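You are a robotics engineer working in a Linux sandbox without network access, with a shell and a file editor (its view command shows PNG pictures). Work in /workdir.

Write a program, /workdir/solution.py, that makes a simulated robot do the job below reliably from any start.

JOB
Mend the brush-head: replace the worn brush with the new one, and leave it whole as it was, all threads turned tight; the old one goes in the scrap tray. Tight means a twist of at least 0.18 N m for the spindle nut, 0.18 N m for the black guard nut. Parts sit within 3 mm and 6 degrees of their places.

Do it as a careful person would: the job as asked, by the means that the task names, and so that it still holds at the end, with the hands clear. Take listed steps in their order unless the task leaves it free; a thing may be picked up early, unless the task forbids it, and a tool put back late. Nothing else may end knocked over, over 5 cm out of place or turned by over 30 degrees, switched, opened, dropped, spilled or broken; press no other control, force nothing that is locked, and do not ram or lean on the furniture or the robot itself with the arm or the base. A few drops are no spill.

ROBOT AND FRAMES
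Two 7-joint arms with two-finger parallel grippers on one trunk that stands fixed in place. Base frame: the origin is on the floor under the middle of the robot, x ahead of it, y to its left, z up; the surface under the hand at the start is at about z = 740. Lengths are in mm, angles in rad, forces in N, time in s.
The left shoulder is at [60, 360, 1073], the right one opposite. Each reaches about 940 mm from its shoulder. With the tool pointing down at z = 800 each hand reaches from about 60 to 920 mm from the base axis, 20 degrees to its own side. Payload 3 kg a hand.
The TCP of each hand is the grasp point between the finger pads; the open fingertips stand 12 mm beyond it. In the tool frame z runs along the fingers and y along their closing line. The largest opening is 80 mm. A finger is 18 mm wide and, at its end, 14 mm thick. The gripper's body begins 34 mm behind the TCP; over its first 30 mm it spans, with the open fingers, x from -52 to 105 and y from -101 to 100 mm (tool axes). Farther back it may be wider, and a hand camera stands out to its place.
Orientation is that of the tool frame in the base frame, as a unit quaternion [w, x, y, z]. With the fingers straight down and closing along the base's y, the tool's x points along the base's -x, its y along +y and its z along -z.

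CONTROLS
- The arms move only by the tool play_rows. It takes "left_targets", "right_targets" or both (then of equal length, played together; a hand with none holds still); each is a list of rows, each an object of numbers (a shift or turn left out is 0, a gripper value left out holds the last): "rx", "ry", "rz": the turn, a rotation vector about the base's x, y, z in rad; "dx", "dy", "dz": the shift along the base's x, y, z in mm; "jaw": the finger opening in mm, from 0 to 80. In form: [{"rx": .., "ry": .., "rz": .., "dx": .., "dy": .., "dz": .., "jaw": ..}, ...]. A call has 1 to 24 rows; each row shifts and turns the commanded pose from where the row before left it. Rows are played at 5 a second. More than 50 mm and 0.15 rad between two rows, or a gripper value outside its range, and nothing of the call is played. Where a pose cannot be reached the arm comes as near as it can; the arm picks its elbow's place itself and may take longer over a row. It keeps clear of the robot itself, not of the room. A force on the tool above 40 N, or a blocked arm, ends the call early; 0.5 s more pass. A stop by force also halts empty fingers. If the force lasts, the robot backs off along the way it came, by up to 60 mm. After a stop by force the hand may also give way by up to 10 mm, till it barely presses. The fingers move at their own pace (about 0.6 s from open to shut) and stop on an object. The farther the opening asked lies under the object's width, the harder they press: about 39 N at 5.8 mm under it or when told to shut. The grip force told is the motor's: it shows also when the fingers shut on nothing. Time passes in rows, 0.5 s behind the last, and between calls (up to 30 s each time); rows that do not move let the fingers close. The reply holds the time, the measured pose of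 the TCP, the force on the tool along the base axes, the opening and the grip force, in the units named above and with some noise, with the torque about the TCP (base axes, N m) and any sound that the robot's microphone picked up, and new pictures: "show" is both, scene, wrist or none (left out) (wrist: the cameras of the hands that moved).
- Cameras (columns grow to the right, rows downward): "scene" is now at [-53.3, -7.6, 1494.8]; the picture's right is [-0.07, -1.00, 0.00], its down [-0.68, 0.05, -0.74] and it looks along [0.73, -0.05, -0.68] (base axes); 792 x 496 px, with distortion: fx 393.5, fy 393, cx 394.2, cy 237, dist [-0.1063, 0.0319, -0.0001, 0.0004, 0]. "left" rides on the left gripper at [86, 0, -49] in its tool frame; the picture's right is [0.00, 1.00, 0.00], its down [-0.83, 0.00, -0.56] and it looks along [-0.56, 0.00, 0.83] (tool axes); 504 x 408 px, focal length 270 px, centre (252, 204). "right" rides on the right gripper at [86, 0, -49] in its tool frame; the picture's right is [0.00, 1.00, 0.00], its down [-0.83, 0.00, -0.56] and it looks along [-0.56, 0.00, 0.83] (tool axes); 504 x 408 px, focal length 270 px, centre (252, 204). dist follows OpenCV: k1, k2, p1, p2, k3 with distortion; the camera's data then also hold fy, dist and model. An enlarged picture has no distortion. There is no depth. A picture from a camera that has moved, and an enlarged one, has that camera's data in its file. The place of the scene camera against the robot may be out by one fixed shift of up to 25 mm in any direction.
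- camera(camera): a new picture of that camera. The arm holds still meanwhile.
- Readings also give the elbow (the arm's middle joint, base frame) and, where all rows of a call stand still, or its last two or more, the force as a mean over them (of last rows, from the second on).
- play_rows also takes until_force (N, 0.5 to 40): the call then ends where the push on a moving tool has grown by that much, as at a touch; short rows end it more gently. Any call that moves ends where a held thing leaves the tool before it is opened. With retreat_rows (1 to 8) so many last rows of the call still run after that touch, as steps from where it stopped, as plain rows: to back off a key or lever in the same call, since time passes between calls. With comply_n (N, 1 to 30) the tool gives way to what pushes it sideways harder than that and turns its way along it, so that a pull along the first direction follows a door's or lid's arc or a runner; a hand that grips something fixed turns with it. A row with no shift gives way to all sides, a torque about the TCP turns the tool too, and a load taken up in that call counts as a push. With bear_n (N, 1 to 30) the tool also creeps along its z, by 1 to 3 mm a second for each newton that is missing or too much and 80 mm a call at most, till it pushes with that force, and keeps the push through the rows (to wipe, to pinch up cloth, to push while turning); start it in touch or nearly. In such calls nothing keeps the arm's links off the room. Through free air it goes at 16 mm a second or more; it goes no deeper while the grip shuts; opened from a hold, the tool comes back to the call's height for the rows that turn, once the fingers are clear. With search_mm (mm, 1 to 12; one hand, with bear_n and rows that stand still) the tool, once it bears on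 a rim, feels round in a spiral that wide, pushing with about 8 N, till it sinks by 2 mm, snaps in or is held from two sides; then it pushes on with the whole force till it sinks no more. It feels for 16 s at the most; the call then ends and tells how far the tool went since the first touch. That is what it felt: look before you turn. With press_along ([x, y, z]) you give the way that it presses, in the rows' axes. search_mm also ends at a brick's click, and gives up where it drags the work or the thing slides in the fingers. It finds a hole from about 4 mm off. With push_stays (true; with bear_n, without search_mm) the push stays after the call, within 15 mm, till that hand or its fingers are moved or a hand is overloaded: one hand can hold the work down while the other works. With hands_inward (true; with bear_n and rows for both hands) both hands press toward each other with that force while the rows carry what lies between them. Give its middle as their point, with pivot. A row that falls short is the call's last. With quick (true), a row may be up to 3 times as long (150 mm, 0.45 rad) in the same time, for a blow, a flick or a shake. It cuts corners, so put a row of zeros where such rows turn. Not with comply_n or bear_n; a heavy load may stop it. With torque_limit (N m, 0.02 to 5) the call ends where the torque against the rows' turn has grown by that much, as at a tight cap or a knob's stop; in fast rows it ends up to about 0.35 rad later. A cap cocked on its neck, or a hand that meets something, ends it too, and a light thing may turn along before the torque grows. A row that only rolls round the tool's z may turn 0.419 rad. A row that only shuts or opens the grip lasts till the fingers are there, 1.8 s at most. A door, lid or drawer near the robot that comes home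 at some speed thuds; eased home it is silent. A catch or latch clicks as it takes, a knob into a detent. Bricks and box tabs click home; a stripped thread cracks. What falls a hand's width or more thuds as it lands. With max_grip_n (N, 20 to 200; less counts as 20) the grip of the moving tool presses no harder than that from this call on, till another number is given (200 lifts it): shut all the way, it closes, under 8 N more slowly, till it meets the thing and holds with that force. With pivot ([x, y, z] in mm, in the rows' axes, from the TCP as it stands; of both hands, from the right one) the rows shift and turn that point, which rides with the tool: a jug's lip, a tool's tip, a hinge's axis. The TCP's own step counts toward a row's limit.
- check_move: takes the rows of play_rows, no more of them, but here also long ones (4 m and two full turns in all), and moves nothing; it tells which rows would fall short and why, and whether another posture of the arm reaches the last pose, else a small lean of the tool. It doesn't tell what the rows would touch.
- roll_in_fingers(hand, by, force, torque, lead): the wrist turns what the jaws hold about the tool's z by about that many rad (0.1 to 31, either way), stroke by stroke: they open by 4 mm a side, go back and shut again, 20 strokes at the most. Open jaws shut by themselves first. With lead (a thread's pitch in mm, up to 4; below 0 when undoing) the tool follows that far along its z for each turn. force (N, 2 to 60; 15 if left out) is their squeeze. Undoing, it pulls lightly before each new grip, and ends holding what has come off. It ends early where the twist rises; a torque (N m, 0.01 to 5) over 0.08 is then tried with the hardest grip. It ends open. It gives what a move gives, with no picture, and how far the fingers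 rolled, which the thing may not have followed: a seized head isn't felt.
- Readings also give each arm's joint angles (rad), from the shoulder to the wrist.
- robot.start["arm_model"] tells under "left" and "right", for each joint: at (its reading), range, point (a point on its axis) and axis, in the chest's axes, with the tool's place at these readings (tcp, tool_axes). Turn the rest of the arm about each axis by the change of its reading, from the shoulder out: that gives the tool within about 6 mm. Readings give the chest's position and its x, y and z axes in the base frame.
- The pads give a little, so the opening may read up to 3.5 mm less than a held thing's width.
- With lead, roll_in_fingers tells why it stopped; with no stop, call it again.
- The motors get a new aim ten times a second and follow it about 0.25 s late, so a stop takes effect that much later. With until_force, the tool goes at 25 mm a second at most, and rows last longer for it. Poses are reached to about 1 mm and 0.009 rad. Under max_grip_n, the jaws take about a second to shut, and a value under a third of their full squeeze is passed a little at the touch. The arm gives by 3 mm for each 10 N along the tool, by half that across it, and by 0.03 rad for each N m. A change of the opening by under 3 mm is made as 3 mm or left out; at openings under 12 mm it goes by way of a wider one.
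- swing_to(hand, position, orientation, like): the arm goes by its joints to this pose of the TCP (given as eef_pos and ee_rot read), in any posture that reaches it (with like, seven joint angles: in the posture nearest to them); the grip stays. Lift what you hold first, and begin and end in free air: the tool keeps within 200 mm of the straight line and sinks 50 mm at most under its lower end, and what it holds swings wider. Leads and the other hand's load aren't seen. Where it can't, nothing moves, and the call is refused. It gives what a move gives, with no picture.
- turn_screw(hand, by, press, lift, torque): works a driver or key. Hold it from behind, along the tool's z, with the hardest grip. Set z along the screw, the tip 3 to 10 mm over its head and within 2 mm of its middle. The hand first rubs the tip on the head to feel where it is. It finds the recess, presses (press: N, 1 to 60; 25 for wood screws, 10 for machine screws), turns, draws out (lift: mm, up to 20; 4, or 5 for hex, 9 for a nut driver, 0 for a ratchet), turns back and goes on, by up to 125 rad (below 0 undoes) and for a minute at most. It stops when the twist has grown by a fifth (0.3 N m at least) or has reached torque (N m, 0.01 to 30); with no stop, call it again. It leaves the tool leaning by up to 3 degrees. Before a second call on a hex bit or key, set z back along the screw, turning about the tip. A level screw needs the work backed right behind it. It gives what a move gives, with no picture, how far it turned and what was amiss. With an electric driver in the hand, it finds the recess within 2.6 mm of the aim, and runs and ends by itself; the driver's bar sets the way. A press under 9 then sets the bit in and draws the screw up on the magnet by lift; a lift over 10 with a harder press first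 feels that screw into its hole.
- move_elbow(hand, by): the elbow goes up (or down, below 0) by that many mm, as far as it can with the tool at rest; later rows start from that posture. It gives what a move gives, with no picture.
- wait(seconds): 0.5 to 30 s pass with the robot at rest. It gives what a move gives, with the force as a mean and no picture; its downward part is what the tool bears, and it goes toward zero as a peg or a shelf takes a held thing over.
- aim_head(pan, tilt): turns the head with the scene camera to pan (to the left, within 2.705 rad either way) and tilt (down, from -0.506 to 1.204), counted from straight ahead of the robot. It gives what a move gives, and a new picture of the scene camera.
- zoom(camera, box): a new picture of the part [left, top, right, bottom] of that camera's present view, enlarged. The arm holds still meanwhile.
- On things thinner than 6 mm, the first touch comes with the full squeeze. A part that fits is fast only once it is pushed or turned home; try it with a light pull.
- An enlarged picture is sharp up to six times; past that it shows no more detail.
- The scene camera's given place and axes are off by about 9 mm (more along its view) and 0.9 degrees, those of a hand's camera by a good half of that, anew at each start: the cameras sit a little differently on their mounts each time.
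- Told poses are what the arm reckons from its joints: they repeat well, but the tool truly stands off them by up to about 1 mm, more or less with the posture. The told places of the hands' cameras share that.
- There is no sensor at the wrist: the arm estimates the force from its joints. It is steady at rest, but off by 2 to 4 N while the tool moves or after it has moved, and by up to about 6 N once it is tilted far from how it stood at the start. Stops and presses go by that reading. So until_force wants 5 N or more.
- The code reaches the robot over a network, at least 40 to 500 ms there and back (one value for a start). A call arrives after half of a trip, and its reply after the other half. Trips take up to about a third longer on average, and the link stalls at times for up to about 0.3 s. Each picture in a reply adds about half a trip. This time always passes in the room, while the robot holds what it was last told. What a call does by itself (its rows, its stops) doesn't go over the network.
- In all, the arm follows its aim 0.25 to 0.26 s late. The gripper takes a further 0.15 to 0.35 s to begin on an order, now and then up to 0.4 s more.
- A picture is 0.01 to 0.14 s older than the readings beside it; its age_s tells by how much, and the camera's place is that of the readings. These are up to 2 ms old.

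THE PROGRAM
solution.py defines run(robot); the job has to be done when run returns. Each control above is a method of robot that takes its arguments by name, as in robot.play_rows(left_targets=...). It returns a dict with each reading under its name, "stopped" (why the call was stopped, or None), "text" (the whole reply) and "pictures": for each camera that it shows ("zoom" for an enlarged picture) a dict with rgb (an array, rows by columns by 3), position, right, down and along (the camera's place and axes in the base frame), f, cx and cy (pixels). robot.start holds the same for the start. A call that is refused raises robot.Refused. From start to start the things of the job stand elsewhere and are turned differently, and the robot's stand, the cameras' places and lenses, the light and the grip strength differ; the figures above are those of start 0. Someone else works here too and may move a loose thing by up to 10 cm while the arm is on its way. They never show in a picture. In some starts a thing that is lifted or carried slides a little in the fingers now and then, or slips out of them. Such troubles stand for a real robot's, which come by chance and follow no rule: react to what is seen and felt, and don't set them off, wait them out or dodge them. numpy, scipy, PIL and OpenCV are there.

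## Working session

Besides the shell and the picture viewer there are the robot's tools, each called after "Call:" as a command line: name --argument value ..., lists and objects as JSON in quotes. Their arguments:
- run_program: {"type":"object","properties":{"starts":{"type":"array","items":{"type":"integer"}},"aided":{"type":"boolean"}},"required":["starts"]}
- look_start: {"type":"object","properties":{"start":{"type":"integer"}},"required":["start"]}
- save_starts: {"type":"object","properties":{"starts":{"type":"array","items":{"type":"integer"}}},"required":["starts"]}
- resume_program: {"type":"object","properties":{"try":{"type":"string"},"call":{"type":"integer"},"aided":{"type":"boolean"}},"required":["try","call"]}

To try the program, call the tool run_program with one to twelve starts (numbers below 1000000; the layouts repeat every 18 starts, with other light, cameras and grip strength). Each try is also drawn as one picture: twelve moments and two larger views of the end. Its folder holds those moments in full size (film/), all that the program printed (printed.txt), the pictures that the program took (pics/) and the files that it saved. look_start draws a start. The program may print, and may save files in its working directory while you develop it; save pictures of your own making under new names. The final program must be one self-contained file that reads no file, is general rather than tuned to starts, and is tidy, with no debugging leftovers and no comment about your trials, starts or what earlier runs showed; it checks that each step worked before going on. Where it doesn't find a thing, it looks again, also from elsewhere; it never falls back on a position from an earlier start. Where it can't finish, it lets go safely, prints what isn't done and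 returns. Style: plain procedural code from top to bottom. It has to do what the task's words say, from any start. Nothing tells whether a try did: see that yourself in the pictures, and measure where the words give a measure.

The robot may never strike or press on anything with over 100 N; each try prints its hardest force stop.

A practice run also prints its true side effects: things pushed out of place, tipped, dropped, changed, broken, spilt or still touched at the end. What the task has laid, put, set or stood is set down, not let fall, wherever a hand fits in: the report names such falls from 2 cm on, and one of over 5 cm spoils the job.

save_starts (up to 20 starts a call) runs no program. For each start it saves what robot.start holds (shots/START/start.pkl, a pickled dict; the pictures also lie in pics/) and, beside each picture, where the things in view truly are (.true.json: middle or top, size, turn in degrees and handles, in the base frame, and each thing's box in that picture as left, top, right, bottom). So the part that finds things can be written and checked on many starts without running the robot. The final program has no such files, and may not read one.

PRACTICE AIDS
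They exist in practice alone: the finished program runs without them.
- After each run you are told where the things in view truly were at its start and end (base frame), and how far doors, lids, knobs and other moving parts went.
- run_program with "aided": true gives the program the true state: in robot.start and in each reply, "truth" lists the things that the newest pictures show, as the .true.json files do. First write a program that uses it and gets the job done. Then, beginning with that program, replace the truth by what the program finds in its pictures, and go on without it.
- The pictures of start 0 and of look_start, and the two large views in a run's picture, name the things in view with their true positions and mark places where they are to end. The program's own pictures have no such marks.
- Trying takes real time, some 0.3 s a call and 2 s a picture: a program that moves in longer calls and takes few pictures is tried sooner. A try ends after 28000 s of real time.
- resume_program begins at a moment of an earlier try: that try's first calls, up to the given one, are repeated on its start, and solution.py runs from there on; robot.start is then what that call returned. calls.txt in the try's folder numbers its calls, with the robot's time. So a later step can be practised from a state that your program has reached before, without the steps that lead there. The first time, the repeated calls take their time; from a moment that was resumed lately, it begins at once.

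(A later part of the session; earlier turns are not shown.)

```bash
cd /workdir; sed -n 1,420p dev/main.py
```

```text
"""Replaces the worn brush of the brush-head and puts the head together again.

Places are given in the head's own frame: u runs along the two posts to the robot's right, v points
away from the robot and h is the height over the table, all in mm. A part's place is the middle of its top.
"""
from copy import copy
from itertools import product
from types import SimpleNamespace

import cv2
import numpy as np
from scipy.optimize import least_squares
from scipy.spatial.transform import Rotation

UP = np.array([0.0, 0.0, 1.0])
SIDE = {"right": 1, "left": -1}
OTHER = {"right": "left", "left": "right"}
ROW_KEYS = ("dx", "dy", "dz", "rx", "ry", "rz")
TABLE_Z = 740.0
MAT_H, BASE_H, TRAY_FLOOR_H, TRAY_RIM_H = 12.0, 42.8, 16.0, 37.0
MAT_FRONT_V = -145.0
TRAVEL_H = 210.0                # with the TCP this high, an upright part in the fingers clears the head
POST_U, POST_H, SPINDLE_H = 78.0, 159.0, 136.0
SCREWS = [(u, v, BASE_H) for u in (-90.0, 90.0) for v in (-40.0, 40.0)]
SCREW_RINGS = [(3.8, 0)]
SLANT = np.radians(45)          # lean that keeps the palm off the spindle when gripping a low part
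OUTREACH = np.radians(-12)      # lean that gains some reach
BACKWARD = np.radians(-22)      # farthest lean the other way at which the camera clears the bench
FULL_STRETCH = 708.0            # farthest comfortable distance from shoulder to wrist
TIGHT_NM = 0.35
ATTEMPTS = 8

# Ranges of log(red / green) and log(blue / green).
COLOURS = {
    "grey": (-0.12, 0.18, -0.2, 0.12), "brass": (0.0, 0.45, -1.5, -0.45), "green": (-2.0, -0.3, -2.0, -0.2),
    "blue": (-2.0, -0.12, 0.14, 2.0), "brown": (0.3, 0.65, -0.7, -0.28), "beige": (0.02, 0.18, -0.3, -0.09),
    "red": (0.15, 1.0, -0.32, 0.02), "yellow": (0.05, 0.4, -2.0, -0.6), "mat": (-0.05, 0.02, -0.025, 0.05),
}

# seat: place on the head; spare: where it waits meanwhile; drums: its body as (radius, from depth, to depth);
# width, sink, gap, lean: what the fingers shut to, how deep they reach, their opening and the tool's lean;
# shifts: how far off its middle it may be gripped when it lies awkwardly; rings: its plainest circular edges
# as (radius, depth); paint: (colour, radius, depth); thread: its pitch and how far over its seat it is free.
NUT = dict(tall=14, radius=14, drums=[(14, 0, 10), (7.5, 10, 14)], width=28, sink=12.0, gap=34, lean=0.0,
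           shifts=[0], rings=[(3.4, 0), (13.5, 0), (14, 10)], paint=("grey", 8.5, 0), thread=(1.0, 6.0))
BRUSH = dict(tall=28, radius=44, drums=[(15, 0, 12), (45, 12, 28)], width=30, sink=10.3, gap=44, lean=SLANT,
             shifts=[31, -31], rings=[(6.6, 0), (14.5, 0), (22, 12), (44.5, 12)], thread=None)
PARTS = {name: SimpleNamespace(**values) for name, values in {
    "left nut": dict(NUT, seat=(-POST_U, 0, 164), spare=(-130, -205)),
    "right nut": dict(NUT, seat=(POST_U, 0, 164), spare=(135, -215)),
    "guard": dict(seat=(0, 0, 150), spare=(0, -280), tall=6, radius=24, drums=[], width=48, sink=5.0, gap=62,
                  lean=0.0, shifts=[0, 40, -40, 80, -80], rings=[(4.0, 0)], paint=("red", 10, 0), thread=None),
    "spindle nut": dict(NUT, seat=(0, 0, 139), spare=(-50, -205), radius=16, drums=[(16, 0, 10), (8, 10, 14)],
                        width=32, sink=12.5, gap=40, rings=[(4.4, 0), (15.5, 0), (16, 10)], paint=("brass", 10, 0),
                        thread=(1.25, 7.0)),
    "flange": dict(seat=(0, 0, 125), spare=(45, -210), tall=11, radius=26, drums=[(14, 0, 8), (26, 8, 11)],
                   width=28, sink=7.0, gap=40, lean=0.0, shifts=[0, 19], rings=[(6.6, 0), (13.5, 0), (25.8, 8)],
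                   paint=("grey", 20, 8), thread=None),
    "green brush": dict(BRUSH, seat=(0, 0, 114), spare=(0, -104), paint=("green", 33, 12)),
    "spacer": dict(seat=(0, 0, 86), spare=(100, -118), tall=12, radius=14, drums=[(14, 0, 12)], width=28, sink=10.3,
                   gap=44, lean=SLANT, shifts=[0], rings=[(6.6, 0), (13.7, 0)], paint=("blue", 10, 0), thread=None),
    "worn brush": dict(BRUSH, seat=(0, 0, 74), spare=(200, -95), rings=BRUSH["rings"][:3], paint=("beige", 29, 12)),
    "new brush": dict(BRUSH, seat=(0, 0, 74), spare=(-200, -95), paint=("brown", 33, 12)),
}.items()}

# aim: commanded pose of each hand; mount, tint: corrections of its camera; head: (x, y, table z, turn) as that
# hand sees it; seated: parts on the head and how far over their seats; loose: last seen poses of the others;
# held: the part in the fingers and its pose in the tool's frame; failed: grasps that did not work.
S = SimpleNamespace()
np.set_printoptions(suppress=True, precision=2, linewidth=200)  #D
def dbg(*a): S.log.append(f"# [{S.reply['time_s']:.0f}|{S.calls[0]}] " + " ".join(map(str, a)))  #D
def true(name): return " ".join(f"T{np.array(t['centre'])}y{t['yaw']:.0f}t{t['tilt']}" for t in S.truth if {'left nut': 'black', 'right nut': 'black', 'guard': 'brush guard'}.get(name, name) in t['name'] and 'centre' in t)  #D


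class Setback(Exception):
    """A step went wrong; another attempt may put it right."""


# ---------------------------------------------------------------- geometry

def wrap(angle, period=2 * np.pi):
    return (angle + period / 2) % period - period / 2


def turn_z(angle):
    return Rotation.from_euler("z", angle).as_matrix()


def tool_axes(yaw, lean, bank=0.0):
    """Fingers down, leaned about their closing line, that line tipped by the bank, all turned about the vertical."""
    return Rotation.from_euler("ZXY", [yaw, bank, lean]).as_matrix() @ np.diag([-1.0, 1.0, -1.0])


def yaw_of(axes):
    return np.arctan2(-axes[0, 1], axes[1, 1])


def upright(top, yaw=0.0):
    """The pose of a part that lies the right way up. The guard's length runs along the yaw."""
    return SimpleNamespace(top=top, axes=turn_z(yaw))


def to_base(head, place):
    return head[:3] + np.asarray(place, float) @ turn_z(head[3] - np.pi / 2).T


def to_head(head, point):
    return (np.asarray(point, float) - head[:3]) @ turn_z(head[3] - np.pi / 2)


def seat(hand, name):
    return to_base(S.head[hand], PARTS[name].seat)


def shoulder(hand):
    return np.array([60.0, -360.0 * SIDE[hand], 1073.0])


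def bearing(hand, point):
    x, y, _ = point - shoulder(hand)
    return np.arctan2(y, x)


def span(hand, point):
    return np.linalg.norm((point - shoulder(hand))[:2])


def nearer_hand(point):
    return min(SIDE, key=lambda hand: span(hand, point))


def within(hand, point, limit):
    """The point, drawn level toward the shoulder until it is no farther off than the limit."""
    return point - (point - shoulder(hand)) * [1, 1, 0] * max(0.0, 1 - limit / span(hand, point))


def in_reach(hand, point, yaw, lean):
    along = tool_axes(yaw, lean)[:, 2]
    arm = point - 207 * along - shoulder(hand)
    return np.hypot(arm @ along, np.linalg.norm(np.cross(arm, along)) - 88) <= FULL_STRETCH


def floor_under(hand, point):
    """The point on the mat or the table that lies under this one."""
    u, v, _ = to_head(S.head[hand], point)
    return to_base(S.head[hand], (u, v, MAT_H if abs(u) < 360 and 0 < v - MAT_FRONT_V < 300 else 0.0))


def lies_flat(name):
    """Tells whether a loose part lies the right way up on the mat or the table."""
    pose = S.loose[name]
    floor = floor_under(nearer_hand(pose.top), pose.top)
    return pose.axes[2, 2] > 0.999 and abs(pose.top[2] - PARTS[name].tall - floor[2]) < 3


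def other_parts(hand, name):
    """The poses of all parts but this one."""
    poses = {other: upright(seat(hand, other), S.head[hand][3] + np.pi / 2) for other in S.seated}
    return {other: pose for other, pose in {**poses, **S.loose}.items() if other != name}


# ---------------------------------------------------------------- moving

def reading(hand, key):
    return np.array(S.reply[f"{hand}_{key}"], float)


def tcp(hand):
    return reading(hand, "eef_pos")


def measured_axes(hand):
    return Rotation.from_quat(np.roll(reading(hand, "ee_rot"), -1)).as_matrix()


def adopt_pose(hand):
    """Takes the measured pose as the commanded one, with the yaw inside the wrist's range."""
    axes = measured_axes(hand)
    middle = bearing(hand, tcp(hand)) + SIDE[hand] * np.pi / 4
    S.aim[hand] = SimpleNamespace(point=tcp(hand), axes=axes, yaw=middle + wrap(yaw_of(axes) - middle),
                                  lean=np.arctan2(axes[2, 0], -axes[2, 2]),
                                  bank=np.arcsin(axes[2, 1]) if abs(axes[2, 1]) > 0.04 else 0.0)


def rows_to(hand, point=None, yaw=None, lean=None, bank=0.0, step=45.0, roll=0.135):
    """Rows from the commanded pose to a new one, which becomes the commanded pose."""
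    aim = S.aim[hand]
    point = aim.point if point is None else np.array(point, float)
    start = np.array([aim.yaw, aim.lean, aim.bank])
    end = np.r_[aim.yaw if yaw is None else yaw, start[1:] if lean is None else (lean, bank)]
    only_rolls = np.abs([start[1:], end[1:]]).max() < 0.02 and np.linalg.norm(point - aim.point) < 2.5
    turn = np.linalg.norm(end - start) / (roll if only_rolls else min(roll, 0.11 if start[2] or end[2] else 0.135))
    count = int(np.ceil(max(1, turn, np.linalg.norm(point - aim.point) / step)))
    rows = []
    for share in np.arange(1, count + 1) / count:
        axes = tool_axes(*(start + (end - start) * share))
        values = np.r_[(point - aim.point) / count, Rotation.from_matrix(axes @ aim.axes.T).as_rotvec()]
        rows.append(dict(zip(ROW_KEYS, values.round(6).tolist())))
        aim.axes = axes
    aim.point, (aim.yaw, aim.lean, aim.bank) = point, end
    return rows


def rows_across(hand, point, yaw):
    """Rows for an upright tool that turn what they can on the way and roll the rest at the end."""
    aim = S.aim[hand]
    most = 0.135 * np.ceil(np.linalg.norm(point - aim.point) / 45)
    rows = rows_to(hand, point, aim.yaw + np.clip(yaw - aim.yaw, -most, most), 0.0)
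    return rows + (rows_to(hand, yaw=yaw, roll=0.4) if abs(yaw - aim.yaw) > 1e-6 else [])


def play(hand, rows, **options):
    """Plays the rows and tells whether the hand got to their end."""
    for start in range(0, len(rows), 24):
        try:
            S.reply = S.robot.play_rows(**{hand + "_targets": rows[start:start + 24]}, **options)
        except S.robot.Refused as refusal:
            print(rows[start:start + 24])  #D
            adopt_pose(hand)
            raise Setback(f"a move was refused ({refusal})")
        if S.reply["stopped"]:
            break
    aim = S.aim[hand]
    twist = Rotation.from_matrix(measured_axes(hand) @ aim.axes.T).magnitude()
    arrived = not S.reply["stopped"] and twist < 0.07 and np.linalg.norm(tcp(hand) - aim.point) < 8
    S.log.append(f"[{S.reply['time_s']:.1f}|{S.calls[0]}] {hand[0]} n={len(rows)} {options or ''} at {to_head(S.head[hand], tcp(hand)) if hand in S.head else tcp(hand)} e={tcp(hand) - aim.point} yaw={np.degrees(aim.yaw):.0f} lean={np.degrees(aim.lean):.0f} eR={np.round(1000 * Rotation.from_matrix(measured_axes(hand) @ aim.axes.T).as_rotvec())} F={reading(hand, 'ft_force')} Tz={reading(hand, 'wrist_torque')[2]} w={reading(hand, 'width')} g={reading(hand, 'finger_force')} q={reading(hand, 'joint angles')} {(S.reply['stopped'] or '')[:110]} {[l for l in S.reply['text'].splitlines() if not l.startswith(('left', 'right', 'chest', 'head pan', 'time_s', 'stop', 'truth'))] or ''}")  #D
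    if not arrived:
        adopt_pose(hand)
    if S.held and S.held.hand == hand and ("left the tool" in (S.reply["stopped"] or "")
                                           or reading(hand, "width") < S.held.width - 9):
        name = S.held.name
        S.loose[name] = upright(tcp(hand))
        let_go(hand, 80)
        raise Setback(f"the {name} slipped out of the fingers")
    return arrived


def move(hand, rows):
    """Plays rows through free air and makes up what they miss their end by."""
    goal = S.aim[hand]
    arrived = play(hand, rows)
    if not S.reply["stopped"] and (not arrived or np.linalg.norm(tcp(hand) - goal.point) > 1.8):
        dbg("RESYNC", tcp(hand) - goal.point)  #D
        adopt_pose(hand)
        arrived = play(hand, rows_to(hand, goal.point, goal.yaw, goal.lean))
    if not arrived:
        raise Setback(f"the {hand} hand was held up: {S.reply['stopped'] or 'out of reach'}")


def feel_to(hand, point, force=6, step=2.5):
    """Moves slowly and stops at a touch. Tells whether it touched."""
    return not play(hand, rows_to(hand, point, step=step), until_force=force)


def grip(hand, name, width=None):
    """Shuts the fingers and makes sure that they have met the part."""
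    width = width or PARTS[name].width
    play(hand, [{"jaw": 0}], max_grip_n=40)
    shut = reading(hand, "width")
    if not 0.8 * width < shut < 1.09 * width:
        let_go(hand, max(shut + 8, PARTS[name].gap))
        raise Setback(f"the fingers shut to {shut} mm, which is not the {name}")


def hold(hand, name, pose):
    """Notes that the part, which has this pose now, rides with the tool from here on."""
    aim = S.aim[hand]
    S.seated.pop(name, None)
    S.loose.pop(name, None)
    S.held = SimpleNamespace(name=name, hand=hand, width=reading(hand, "width"),
                             top=(pose.top - aim.point) @ aim.axes, axes=aim.axes.T @ pose.axes)


def let_go(hand, gap):
    S.held = None
    play(hand, [{"jaw": min(80.0, float(gap))}])


def travel_level(hand):
    """The height at which the hand crosses the bench; a part held off its middle needs more."""
    table = S.head[hand][2] if hand in S.head else TABLE_Z
    return table + TRAVEL_H + (2 * max(0.0, np.linalg.norm(S.held.top) - 6) if S.held else 0.0)


def rows_up(hand):
    """Rows straight up to the travelling height."""
    rise = travel_level(hand) - S.aim[hand].point[2]
    return rows_to(hand, S.aim[hand].point + UP * rise, step=25 if S.held else 40) + [{"dz": 0}] if rise > 2 else []


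def rows_over(hand, point, yaw, lean, bank):
    """Rows up and across to the pose above a point; a change of lean is made well inside the arm's reach."""
    rows = rows_up(hand)
    aim = S.aim[hand]
    over = np.r_[point[:2], max(point[2], travel_level(hand))]
    if abs(lean - aim.lean) > 0.02 or aim.bank:
        if abs(aim.lean) > 0.02 or aim.bank:
            rows += rows_to(hand, within(hand, aim.point, 740), lean=0.0)
        rows += rows_across(hand, within(hand, over, 740), yaw)
    if max(abs(lean), abs(aim.lean), abs(bank)) < 0.02:
        return rows + rows_across(hand, over, yaw)
    return rows + rows_to(hand, over, yaw, lean, bank)


def raise_elbow(hand):
    """Long turns of the wrist swing the elbow aside, where the shoulder may run into its stops."""
    joints = reading(hand, "joint angles")
    if abs(np.sin(joints[1]) * np.sin(joints[2])) > 0.25 and abs(S.aim[hand].lean) < 0.3:
        middle = bearing(hand, tcp(hand)) + SIDE[hand] * np.pi / 4
        yaw = np.clip(S.aim[hand].yaw, middle - 1, middle + 1)
        move(hand, rows_up(hand) + rows_to(hand, yaw=yaw, roll=0.4))
        S.reply = S.robot.move_elbow(hand=hand, by=150)
        dbg("elbow", joints, reading(hand, "joint angles"), S.reply["stopped"])  #D


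def rest(hand):
    """Takes a hand out of the way of the work and of the other arm, into an easy posture."""
    home = np.array([450.0, -470.0 * SIDE[hand], 1100.0])
    if np.linalg.norm(tcp(hand) - home) < 20:
        return
    rows = rows_up(hand)
    if abs(S.aim[hand].lean) > 0.02 or S.aim[hand].bank:
        rows += rows_to(hand, within(hand, S.aim[hand].point, 700) + UP * 50, lean=0.0)
    rows += rows_to(hand, yaw=np.clip(S.aim[hand].yaw, -1.5, 1.5), roll=0.4)
    arrived = play(hand, rows + rows_across(hand, home, 0.0))
    if not arrived:
        move(hand, rows_to(hand, np.r_[tcp(hand)[:2], home[2] - 50]))
    if not arrived or np.abs(reading(hand, "joint angles")[[0, 2, 4]]).max() > 1.2:
        S.reply = S.robot.swing_to(hand=hand, position=home.tolist(), orientation=[0, 0, 1, 0],
                                   like=[float(angle) for angle in S.robot.start[f"{hand}_joint angles"]])
        dbg("SWING", arrived, reading(hand, "joint angles"), S.reply["stopped"])  #D
        adopt_pose(hand)


def travel(hand, point, yaw, lean=0.0, gap=None, bank=0.0):
    """Goes up, over and down to a pose."""
    rest(OTHER[hand])
    if np.linalg.norm((point - tcp(hand))[:2]) > 100:
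        raise_elbow(hand)
    rows = rows_over(hand, point, yaw, lean, bank)
    if gap is not None:
        rows[-1]["jaw"] = min(80.0, float(gap))
    move(hand, rows)
    if S.aim[hand].point[2] - point[2] > 2:
        move(hand, rows_to(hand, point, step=35))


def can_travel(hand, point, yaw, lean, bank=0.0):
    """Asks the robot whether the arm can go that way."""
    rest(OTHER[hand])
    aim = copy(S.aim[hand])
    rows = rows_over(hand, point, yaw, lean, bank) + rows_to(hand, point)
    S.aim[hand] = aim
    merged = []
    for steps in np.array_split([[row.get(key, 0) for key in ROW_KEYS] for row in rows], min(len(rows), 12)):
        turn = Rotation.identity()
        for step in steps:
            turn = Rotation.from_rotvec(step[3:]) * turn
        merged.append(dict(zip(ROW_KEYS, np.r_[steps[:, :3].sum(0), turn.as_rotvec()].tolist())))
    return "every row is in reach" in S.robot.check_move(**{hand + "_targets": merged})["text"]


# ---------------------------------------------------------------- seeing

def corrected(picture, mount):
    """The picture's camera, shifted and turned by the correction of its mount."""
    left, _, right = np.linalg.svd(np.column_stack([picture[key] for key in ("right", "down", "along")]))
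    axes = left @ right
    return SimpleNamespace(rgb=picture["rgb"], f=picture["f"], middle=np.array([picture["cx"], picture["cy"]]),
                           centre=picture["position"] + axes @ mount[:3],
                           axes=axes @ Rotation.from_rotvec(mount[3:]).as_matrix())


def photograph(hand, box=None):
    """A picture from a hand's camera, or an enlarged part of one, without its colour cast."""
    if box is None:
        picture = S.robot.camera(camera=hand)["pictures"][hand]
    else:
        picture = S.robot.zoom(camera=hand, box=box)["pictures"]["zoom"]
    return dict(picture, rgb=(picture["rgb"] / S.tint[hand]).astype(np.float32))


def look(hand, box=None):
    return corrected(photograph(hand, box), S.mount[hand])


def project(view, points):
    local = (points - view.centre) @ view.axes
    return view.middle + view.f * local[..., :2] / np.maximum(local[..., 2:], 1.0)


def on_level(view, point, z):
    """Where the line of sight to a point crosses a height."""
    return view.centre + (point - view.centre) * (z - view.centre[2]) / (point[2] - view.centre[2])


def flatten(view, centre, cells, cell):
    """The picture laid on a level square round the centre; what the camera does not see is black."""
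    steps = np.arange(-cells, cells + 1) * cell
    x, y = np.meshgrid(steps, steps)
    pixels = project(view, centre + np.dstack([x, y, 0 * x])).astype(np.float32)
    return cv2.remap(view.rgb, pixels[..., 0], pixels[..., 1], cv2.INTER_CUBIC).clip(0)


def coloured(image, colour):
    red, green, blue = np.moveaxis(np.log(image + 5.0), -1, 0)
    low_r, high_r, low_b, high_b = COLOURS[colour]
    return ((low_r < red - green) & (red - green < high_r) & (low_b < blue - green) & (blue - green < high_b)
            & (image.max(-1) > 0))


def painted(image, colour):
    """Where the image may show a part of this colour; metal glares white at times."""
    return coloured(image, colour) | (image.min(-1) > 200) & (colour in ("brass", "grey"))


def edges_in(image):
    """The strength of the edge at each pixel, and that times the cosine and sine of its doubled direction."""
    smooth = cv2.GaussianBlur(np.log(image + 15), (0, 0), 1.0)
    gx, gy = cv2.Sobel(smooth, -1, 1, 0) / 8, cv2.Sobel(smooth, -1, 0, 1) / 8
```

```bash
cd /workdir; sed -n 420,820p dev/main.py
```

```text
    gx, gy = cv2.Sobel(smooth, -1, 1, 0) / 8, cv2.Sobel(smooth, -1, 0, 1) / 8
    strength = np.sqrt((gx * gx + gy * gy).mean(2))
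    return strength, np.dstack([(gx * gx - gy * gy).mean(2), (2 * gx * gy).mean(2)]) / (strength[..., None] + 1e-9)


def annulus(radius, width):
    """A ring-shaped filter and the direction of each of its cells."""
    size = int(np.ceil(radius + 3 * width))
    x, y = np.meshgrid(*[np.arange(-size, size + 1)] * 2)
    weights = np.exp(-0.5 * ((np.hypot(x, y) - radius) / width) ** 2)
    return weights / weights.sum(), np.arctan2(y, x), size


def match_map(view, near, reach, cell, rings, paint=None):
    """For each cell round a point, how well the picture shows these circular edges and this colour there."""
    cells = int(round(reach / cell))
    score = 0.0
    for radius, depth in rings:
        weights, angle, rim = annulus(radius / cell, 0.8)
        strength, doubled = edges_in(flatten(view, near - UP * depth, cells + rim, cell))
        ring = (cv2.filter2D(doubled[..., 0] / (strength + 0.04), -1, weights * np.cos(2 * angle))
                + cv2.filter2D(doubled[..., 1] / (strength + 0.04), -1, weights * np.sin(2 * angle)))
        score = score + ring[rim:-rim, rim:-rim] / len(rings)
    if paint:
        colour, radius, depth = paint
        weights, _, rim = annulus(radius / cell, 1.5 / cell)
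        mask = painted(flatten(view, near - UP * depth, cells + rim, cell), colour).astype(np.float32)
        score = score * np.minimum(1, 0.2 + 1.3 * cv2.filter2D(mask, -1, weights)[rim:-rim, rim:-rim])
    return score


def peaks(score, near, cell, count):
    """The best local maxima of a match map, as (score, point)."""
    inner = (score == cv2.dilate(score, np.ones((7, 7), np.uint8)))[1:-1, 1:-1]
    found = []
    for row, column in sorted(np.argwhere(inner) + 1, key=lambda at: -score[at[0], at[1]])[:count]:
        lines = score[row, column - 1:column + 2], score[row - 1:row + 2, column]
        fine = [0.5 * (a - c) / min(a - 2 * b + c, -1e-9) for a, b, c in lines]
        found.append((score[row, column], near + np.r_[(np.array([column, row]) + fine - len(score) // 2) * cell, 0]))
    return found or [(0.0, near)]


def best_match(view, near, reach, cell, rings, paint=None):
    return peaks(match_map(view, near, reach, cell, rings, paint), near, cell, 1)[0]


def sharpen(view, point, rings):
    """The middle of the bore, to a fraction of a millimetre."""
    return best_match(view, point, 2.5, 0.25, rings[:1])[1]


def best_pair(view, near, reach, part):
    """Two matches about as far apart as the posts: their score, their middle and the direction between them."""
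    found = peaks(match_map(view, near, reach + POST_U, 0.7, part.rings, part.paint), near, 0.7, 12)
    pairs = [(min(a, b), p, q) for i, (a, p) in enumerate(found) for b, q in found[:i]
             if abs(np.linalg.norm(p - q) - 2 * POST_U) < 20]
    if not pairs:
        return 0.0, near, 0.0
    score, p, q = max(pairs, key=lambda pair: pair[0])
    p, q = sharpen(view, p, part.rings), sharpen(view, q, part.rings)
    middle = view.centre + ((p + q) / 2 - view.centre) * 2 * POST_U / np.linalg.norm(p - q)
    return score, middle, np.arctan2(*(q - p)[1::-1])


# ---------------------------------------------------------------- finding the head

def blob_in_scene(picture, colour, height):
    """Rough place of the largest patch of a colour that a scene picture shows within the arms' reach."""
    _, _, stats, centres = cv2.connectedComponentsWithStats(
        cv2.morphologyEx(coloured(picture["rgb"].astype(np.float32), colour).astype(np.uint8),
                         cv2.MORPH_CLOSE, np.ones((5, 5), np.uint8)))
    view = corrected(picture, np.zeros(6))
    lens = np.array([[picture["f"], 0, picture["cx"]], [0, picture["fy"], picture["cy"]], [0, 0, 1]])
    for label in np.argsort(-stats[1:, cv2.CC_STAT_AREA]) + 1:
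        ray = view.axes @ np.r_[cv2.undistortPoints(centres[label][None, None], lens, picture["dist"]).ravel(), 1]
        point = view.centre + ray * (TABLE_Z + height - view.centre[2]) / ray[2]
        if stats[label, cv2.CC_STAT_AREA] >= 40 and point[0] > 250 and span(nearer_hand(point), point) < 920:
            return point
    return None


def learn_tint(hand):
    """Takes the grey mat in front of the head as the measure of this camera's colour cast."""
    strip = flatten(look(hand), to_base(S.head[hand], (0, -70, MAT_H)), 50, 5.0)[np.r_[0:22, 79:101], 44:57]
    strip = strip[strip.min(-1) > 0]
    if len(strip) > 50:
        S.tint[hand] = S.tint[hand] * np.median(strip / strip[:, 1:2], axis=0)
    dbg("tint", hand, S.tint[hand], len(strip))  #D


def find_head():
    """Finds the green brush in the scene picture, then the pair of black nuts with a hand's camera."""
    nut = PARTS["left nut"]
    for pan, tilt in ((None, None), (0.0, 0.75), (0.4, 0.8), (-0.4, 0.8)):
        reply = S.robot.camera(camera="scene") if pan is None else S.robot.aim_head(pan=pan, tilt=tilt)
        rough = blob_in_scene(reply["pictures"]["scene"], "green", 100)
        dbg("rough", rough, true("green"))  #D
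        if rough is None:
            continue
        hand = nearer_hand(rough)
        S.head[hand] = np.r_[rough[:2], TABLE_Z, 0.0]
        for u, v in ((0, -10), (40, -60), (-40, 30)):
            travel(hand, within(hand, to_base(S.head[hand], (u, v, 295)), 760), 0.0, gap=80)
            learn_tint(hand)
            score, middle, direction = best_pair(look(hand), to_base(S.head[hand], (0, 0, nut.seat[2])), 90, nut)
            dbg("pair", score, middle, np.degrees(wrap(direction + np.pi / 2, np.pi)))  #D
            if score > 0.3:
                head = np.r_[middle - UP * nut.seat[2], wrap(direction + np.pi / 2, np.pi)]
                S.head = {name: head.copy() for name in SIDE}
                return hand
    raise Setback("the brush-head was not found")


def sight_marks(view, head, reach):
    """The base's screws and the seated black nuts that a picture shows, as (place, pixel)."""
    marks = [(place, SCREW_RINGS, 0.5) for place in SCREWS]
    marks += [(PARTS[name].seat, PARTS[name].rings, 0.3) for name in ("left nut", "right nut") if name in S.seated]
    sightings = []
    for place, rings, least in marks:
        score, point = best_match(view, to_base(head, place), reach, 0.5, rings)
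        pixel = project(view, sharpen(view, point, rings))
        if score > least and np.all(np.abs(pixel - view.middle) < view.middle - 8):
            sightings.append((place, pixel))
    return sightings


def fit_sightings(hand, pictures, sightings, head_slack, mount_slack):
    """Fits the head's pose and the camera's mount to the sightings. Returns each sighting's miss in pixels."""
    start = np.r_[S.head[hand], S.mount[hand]]
    slack = np.r_[head_slack, mount_slack]

    def misses(change):
        values = start + change * slack
        views = [corrected(picture, values[4:]) for picture in pictures]
        return np.array([project(view, to_base(values[:4], place)) - pixel
                         for view, seen in zip(views, sightings) for place, pixel in seen]).reshape(-1, 2)

    change = np.zeros(10)
    for loss, scale in (("soft_l1", 1.0), ("cauchy", 0.7)):
        change = least_squares(lambda x: np.r_[misses(x).ravel(), 0.3 * x], change, loss=loss, f_scale=scale).x
    values = start + change * slack
    S.head[hand], S.mount[hand] = values[:4], values[4:]
    return np.linalg.norm(misses(change), axis=1)


def calibrate(hand):
    """Looks at the head from several sides, to learn where it stands and how this hand's camera sits."""
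    side = SIDE[hand]
    poses = [(20, -50, 270, 0, 0), (40, 0, 215, 0, 0), (78, 0, 212, 90, 0), (40, 0, 215, 180, 0),
             (60, -10, 215, 170, 45), (0, -10, 245, 175, 45)]
    spares = [(0, -30, 230, 30, 0), (60, -30, 225, 135, 0), (20, -70, 215, 160, 45)]
    head_slack, mount_slack = [10, 10, 5, 0.05], [6, 6, 8, 0.01, 0.01, 0.01]
    pictures, sightings = [], []
    for u, v, h, yaw, lean in poses + spares:
        head = S.head[hand]
        point = within(hand, to_base(head, (side * u, v, h)), 830 if lean else 785)
        travel(hand, point, head[3] + side * np.radians(yaw), np.radians(lean), gap=80)
        if not pictures:
            learn_tint(hand)
        pictures.append(photograph(hand))
        sightings.append(sight_marks(corrected(pictures[-1], S.mount[hand]), head, 20))
        misses = fit_sightings(hand, pictures, sightings, head_slack, mount_slack)
        if len(pictures) >= len(poses):
            sightings = [sight_marks(corrected(picture, S.mount[hand]), S.head[hand], 3) for picture in pictures]
            misses = fit_sightings(hand, pictures, sightings, head_slack, mount_slack)
            dbg("CAL", hand, [len(s) for s in sightings], S.head[hand], np.degrees(S.head[hand][3]).round(2), S.mount[hand] * [1, 1, 1, 1000, 1000, 1000], np.sqrt(np.mean(misses ** 2)).round(2), misses.max().round(1), true("green"))  #D
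            if np.sum(misses < 1.2) >= 15:
                return
    raise Setback(f"the {hand} camera does not see the head clearly")


def refresh_head(hand, picture):
    """Follows small shifts of the head. Tells whether the picture showed enough of it."""
    before = S.head[hand].copy()
    for reach, least in ((3, 2), (15, 3)):
        seen = sight_marks(corrected(picture, S.mount[hand]), before, reach)
        misses = fit_sightings(hand, [picture], [seen], [reach, reach, 0, reach / 600], np.zeros(6))
        dbg("refresh", hand, (S.head[hand] - before) * [1, 1, 1, 78], misses.round(1))  #D
        if np.sum(misses < 1.5) >= least:
            return True
        S.head[hand] = before.copy()
    return False


def check_head(hand, point, yaw, lean, gap=None):
    """Goes to a pose over the head and takes its bearings anew, from farther back if need be."""
    travel(hand, point, yaw, lean, gap)
    picture = photograph(hand)
    if not refresh_head(hand, picture):
        for u, v in ((0, -40), (SIDE[hand] * 50, -110)):
            travel(hand, to_base(S.head[hand], (u, v, 250)), yaw, lean)
            if refresh_head(hand, photograph(hand)):
                break
        else:
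            raise Setback("the head's screws are not to be seen")
    return picture


# ---------------------------------------------------------------- finding loose things

def spot(hand, name, reach):
    """Looks for a part that lies flat near its known place and notes where it is. Tells whether it was seen."""
    part, near, view = PARTS[name], S.loose[name].top, look(hand)
    if name == "guard":
        score, point, yaw = best_pair(view, near, reach, part)
        point = on_level(view, point, near[2])
    else:
        score, point = best_match(view, near, reach, 0.5, part.rings, part.paint)
        point, yaw = sharpen(view, point, part.rings), 0.0
    dbg("spot", name, round(float(score), 2), point - near, to_head(S.head[hand], point), np.degrees(yaw).round(1), true(name), point)  #D
    seen = score > (0.2 if np.linalg.norm(point - near) < 4 else 0.35)
    if seen:
        S.loose[name] = upright(point, yaw)
    return seen


def survey_poses(first):
    """Poses from which the hands' cameras see a point and then the whole bench, the nearer parts first."""
    def pose(hand, place, turn):
        point = within(hand, to_base(S.head[hand], (*place, 270)), 770)
        yaw = S.head[hand][3] + SIDE[hand] * np.radians(turn)
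        return hand, point, yaw, point + turn_z(yaw) @ [80.0, 0, 0]

    stops = [(30, -200, 0), (240, -90, 0), (260, -240, 0), (130, 30, 180), (100, -150, 180), (330, 0, 180),
             (480, -180, 0), (60, 90, 90), (300, -220, 180)]
    poses = [pose(hand, (SIDE[hand] * u, v), turn) for hand in SIDE for u, v, turn in stops]
    hand = nearer_hand(first)
    above = pose(hand, to_head(S.head[hand], first)[:2] - [0, 10], 0)
    return [above] + sorted(poses, key=lambda found: np.linalg.norm((found[3] - first)[:2]))


def spot_tray(view, hand, near):
    """The middle of the yellow tray's rim, if the picture shows all of it."""
    near = np.r_[near[:2], S.head[hand][2] + TRAY_RIM_H]
    mask = coloured(flatten(view, near, 125, 2.0), "yellow").astype(np.uint8)
    mask = cv2.morphologyEx(cv2.morphologyEx(mask, cv2.MORPH_OPEN, np.ones((2, 2))), cv2.MORPH_CLOSE, np.ones((5, 5)))
    for contour in cv2.findContours(mask, cv2.RETR_EXTERNAL, cv2.CHAIN_APPROX_SIMPLE)[0]:
        middle, size, _ = cv2.minAreaRect(contour)
        if 2 * min(size) > 115 and 2 * max(size) < 160:
            dbg("tray", to_head(S.head[hand], near + np.r_[(np.array(middle) - 125) * 2, 0]), size)  #D
            return near + np.r_[(np.array(middle) - 125) * 2, 0]
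    return None


def find_tray():
    for hand, point, yaw, middle in survey_poses(to_base(S.head["right"], (240, -60, 0))):
        travel(hand, point, yaw, gap=80)
        S.tray = spot_tray(look(hand), hand, middle)
        if S.tray is not None:
            return
    raise Setback("the scrap tray was not found")


# ---------------------------------------------------------------- finding a part however it lies

def edges_of(name):
    """Samples of a part's edges about its middle: points, tangents and the normals of the faces that meet there."""
    part = PARTS[name]
    radial = np.array([turn_z(angle)[:, 0] for angle in np.arange(16) * np.pi / 8])
    samples = []

    def add(points, outward, depth, facing, convex=True):
        face = UP * facing
        points = points + UP * (part.tall / 2 - depth)
        samples.append(np.broadcast_arrays(points, np.cross(UP, outward), face, outward if convex else face))

    for depth, facing in ((0, 1), (part.tall, -1)):
        for u in (-POST_U, POST_U) if name == "guard" else (0,):
            add(radial * part.rings[0][0] + [u, 0, 0], radial, depth, facing, False)
        for radius, *ends in part.drums:
            add(radial * (radius - 0.3), radial, ends[facing < 0], facing)
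            if radius > 40:
                add(radial * 22, radial, ends[facing < 0], facing, False)
        for sign in (-1, 1) if name == "guard" else ():
            along, across = sign * np.eye(3)[:2]
            add(np.linspace(-90, 90, 16)[:, None] * along + 24 * across, across, depth, facing)
            add(np.linspace(-20, 20, 8)[:, None] * across + 95 * along, along, depth, facing)
            add(np.linspace(-45, 45, 16)[:, None] * along + (22 + 2 * facing) * across, across, -8, 1, facing > 0)
    if part.thread:         # the lines of its knurl
        samples.append(np.broadcast_arrays(radial * (part.radius - 0.3) + UP * 2, UP, radial, radial))
    return np.concatenate(samples, axis=1).astype(np.float32)


def outline(name, pose):
    """Points on the edges of a part that has this pose."""
    return pose.top + (edges_of(name)[0] - UP * PARTS[name].tall / 2) @ pose.axes.T


def evidence(view, name, near, blur):
    """A picture blurred by so many mm at a point: its scale, and per pixel the edge there and the part's colour."""
    scale = min(1.0, 1.2 * np.linalg.norm(near - view.centre) / (view.f * blur))
    image = cv2.resize(view.rgb, None, fx=scale, fy=scale, interpolation=cv2.INTER_AREA)
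    strength, doubled = edges_in(image)
    colour = painted(image, PARTS[name].paint[0]) & ~(coloured(image, "mat") & (image.min(-1) < 180))
    return scale, np.dstack([doubled / (cv2.dilate(strength, np.ones((3, 3))) + 0.025)[..., None], colour])


def agreement(name, edges, views, fields, middles, turns):
    """For each of many poses: the length of the part's visible edges, and what share of them and of its colour shows."""
    points, tangents, faces, flanks = edges
    body = 0.72 * points[np.hypot(*points[:, :2].T) > 0.9 * PARTS[name].radius]
    shown = total = colour = 0.0
    for view, (scale, field) in zip(views, fields):
        def sample(local):
            pixels = ((view.middle + view.f * local[..., :2] / local[..., 2:] + 0.5) * scale - 0.5).astype(np.float32)
            return np.moveaxis(cv2.remap(field, pixels, None, cv2.INTER_LINEAR), -1, 0)

        eye = np.einsum("nij,ni->nj", turns, view.centre - middles).astype(np.float32)[:, None]
        rays = eye - points
        visible = np.maximum((rays * faces).sum(2), (rays * flanks).sum(2)) > 0
        for radius, *ends in PARTS[name].drums:
            a, b = [np.maximum(0, (PARTS[name].tall / 2 - depth - points[:, 2]) / rays[..., 2]) for depth in ends]
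            nearest = -(rays * points)[..., :2].sum(2) / (rays[..., :2] ** 2).sum(2)
            nearest = np.clip(nearest, np.minimum(a, b), np.maximum(a, b))[..., None]
            visible &= (a == b) | (np.linalg.norm((points + nearest * rays)[..., :2], axis=2) > radius - 0.5)
        to_camera = (turns.transpose(0, 2, 1) @ view.axes).astype(np.float32)
        local, along = -rays @ to_camera, tangents @ to_camera
        x, y = np.moveaxis(along[..., :2] - local[..., :2] / local[..., 2:] * along[..., 2:], -1, 0)
        cosine, sine, _ = sample(local)
        length = np.hypot(x, y) + 1e-6
        shown = shown + (visible * np.maximum((y * y - x * x) * cosine - 2 * x * y * sine, 0) / length).sum(1)
        total = total + (visible * length).sum(1)
        colour = colour + sample((body - eye) @ to_camera)[2].mean(1) / len(views)
    return total, shown / total, colour


def refine(name, views, levels, middles, turns):
    """The best pose that a random search from coarse to fine finds from these starting poses."""
    edges = edges_of(name)
    for blur, fields in levels:
        for _ in range(2):
            length, score, colour = agreement(name, edges, views, fields, middles, turns)
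            merits = length * (score * np.minimum(1, 0.4 + 0.8 * colour) - 0.25)
            kept = np.repeat(np.argsort(-merits)[:25], 12)
            best = SimpleNamespace(merit=merits[kept[0]], quality=(score * colour)[kept[0]],
                                   middle=middles[kept[0]], axes=turns[kept[0]])
            steps = blur * S.random.normal(0, 1, (2, 300, 3)) * np.tile(np.linspace(0, 1, 12), 25)[:, None]
            middles = middles[kept] + steps[0]
            levers = np.sqrt((edges[0] ** 2).sum(1).mean() - (edges[0] ** 2).mean(0))
            turns = turns[kept] @ Rotation.from_rotvec(steps[1] / levers).as_matrix()
    return best


def fit_pose(name, views, near):
    """The pose near a point that best explains the pictures; the part may lie either way up or on its side."""
    part, random, count = PARTS[name], S.random, 2000
    levels = [(blur, [evidence(view, name, near, blur) for view in views])
              for blur in np.geomspace(max(2.5, edges_of(name)[0].max() / 9), 0.4, 7)]
    fits = []
    for tilt in (0, np.pi, np.pi / 2 if part.radius < 20 else 0.3):
        turns = Rotation.from_euler("ZX", np.c_[random.uniform(-np.pi, np.pi, count), np.full(count, tilt)])
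        turns = (Rotation.from_rotvec(random.normal(0, 0.15, (count, 3))) * turns).as_matrix()
        middles = near + random.normal(0, [3 + part.radius / 5, 3 + part.radius / 5, 12], (count, 3))
        middles += turns[:, :, 0] * random.uniform(-80, 80, (count, 1)) * (name == "guard")
        fits.append(refine(name, views, levels, middles, turns))
    for first, flip in product((2, 3, 3), (1, -1)):
        rough = max(fits, key=lambda fit: fit.merit)
        wobble = random.normal(0, [0.2, 0.05, 0.03] if name == "guard" else 0.25, (2 * count, 3))
        turns = rough.axes * [1, flip, flip] @ Rotation.from_rotvec(wobble).as_matrix()
        middles = rough.middle + random.normal(0, [3, 3, 5], wobble.shape)
        fits.append(refine(name, views, levels[first:], middles, turns))
    S.fits = [(round(float(f.merit)), round(float(np.degrees(np.arccos(f.axes[2, 2]))))) for f in fits]  #D
    return max(fits, key=lambda fit: fit.merit)


def is_plausible(hand, name, fit):
    """Tells whether a fit lies over the bench, where neither the base nor another part is."""
    for other, pose in other_parts(hand, name).items():
        x, y, z = (fit.middle - pose.top) @ pose.axes
        if np.hypot(x, y) < 12 and -PARTS[other].tall < z < 0:
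            return False
    u, v, h = to_head(S.head[hand], fit.middle)
    return h > (BASE_H if abs(u) < 100 and abs(v) < 50 else -3)


def suspects(hand, name, view, middle):
    """Places at which a picture shows something of the part's size and colour, the likeliest first."""
    part, head = PARTS[name], S.head[hand]
    cell, rings, paint = part.radius / 6, [(0.97 * part.radius, 0)], (*part.paint[:2], 0)
    levels = [(np.r_[middle[:2], head[2] + MAT_H + 0.7 * part.tall], 240, 1.0)]
    levels += [(to_base(head, (0, 0, height)), 110, 0.9) for height in (70, 115, 160)]
    found = []
    for near, reach, weight in levels:
        for score, point in peaks(match_map(view, near, reach, cell, rings, paint), near, cell, 20):
            u, v, h = to_head(head, point)
            if any(np.linalg.norm(on_level(view, point, pose.top[2] - 5) - pose.top) < 12
                   for other, pose in other_parts(hand, name).items() if other != "guard"):
                score /= 2
            above_fingers = project(view, point)[1] < 1.33 * view.middle[1]
            if score > 0.22 and above_fingers and (abs(v) < 65 if h > 60 else v < 180 or u > 40):
                found.append((np.linalg.norm((point - S.loose[name].top)[:2]) / 1000 - score * weight, point))
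    return [point for _, point in sorted(found, key=lambda entry: entry[0])]


def views_round(hand, name, near):
    """Enlarged pictures of a place from several sides."""
    size = 125 if name == "guard" else 1.3 * PARTS[name].radius + 25
    views = []
    for turn in (-50, 20, 90, 160):
        yaw = bearing(hand, near) + SIDE[hand] * np.radians(turn)
        point = np.r_[near[:2], max(travel_level(hand), near[2] + 40 + size)] - turn_z(yaw) @ [30.0, 0, 0]
```

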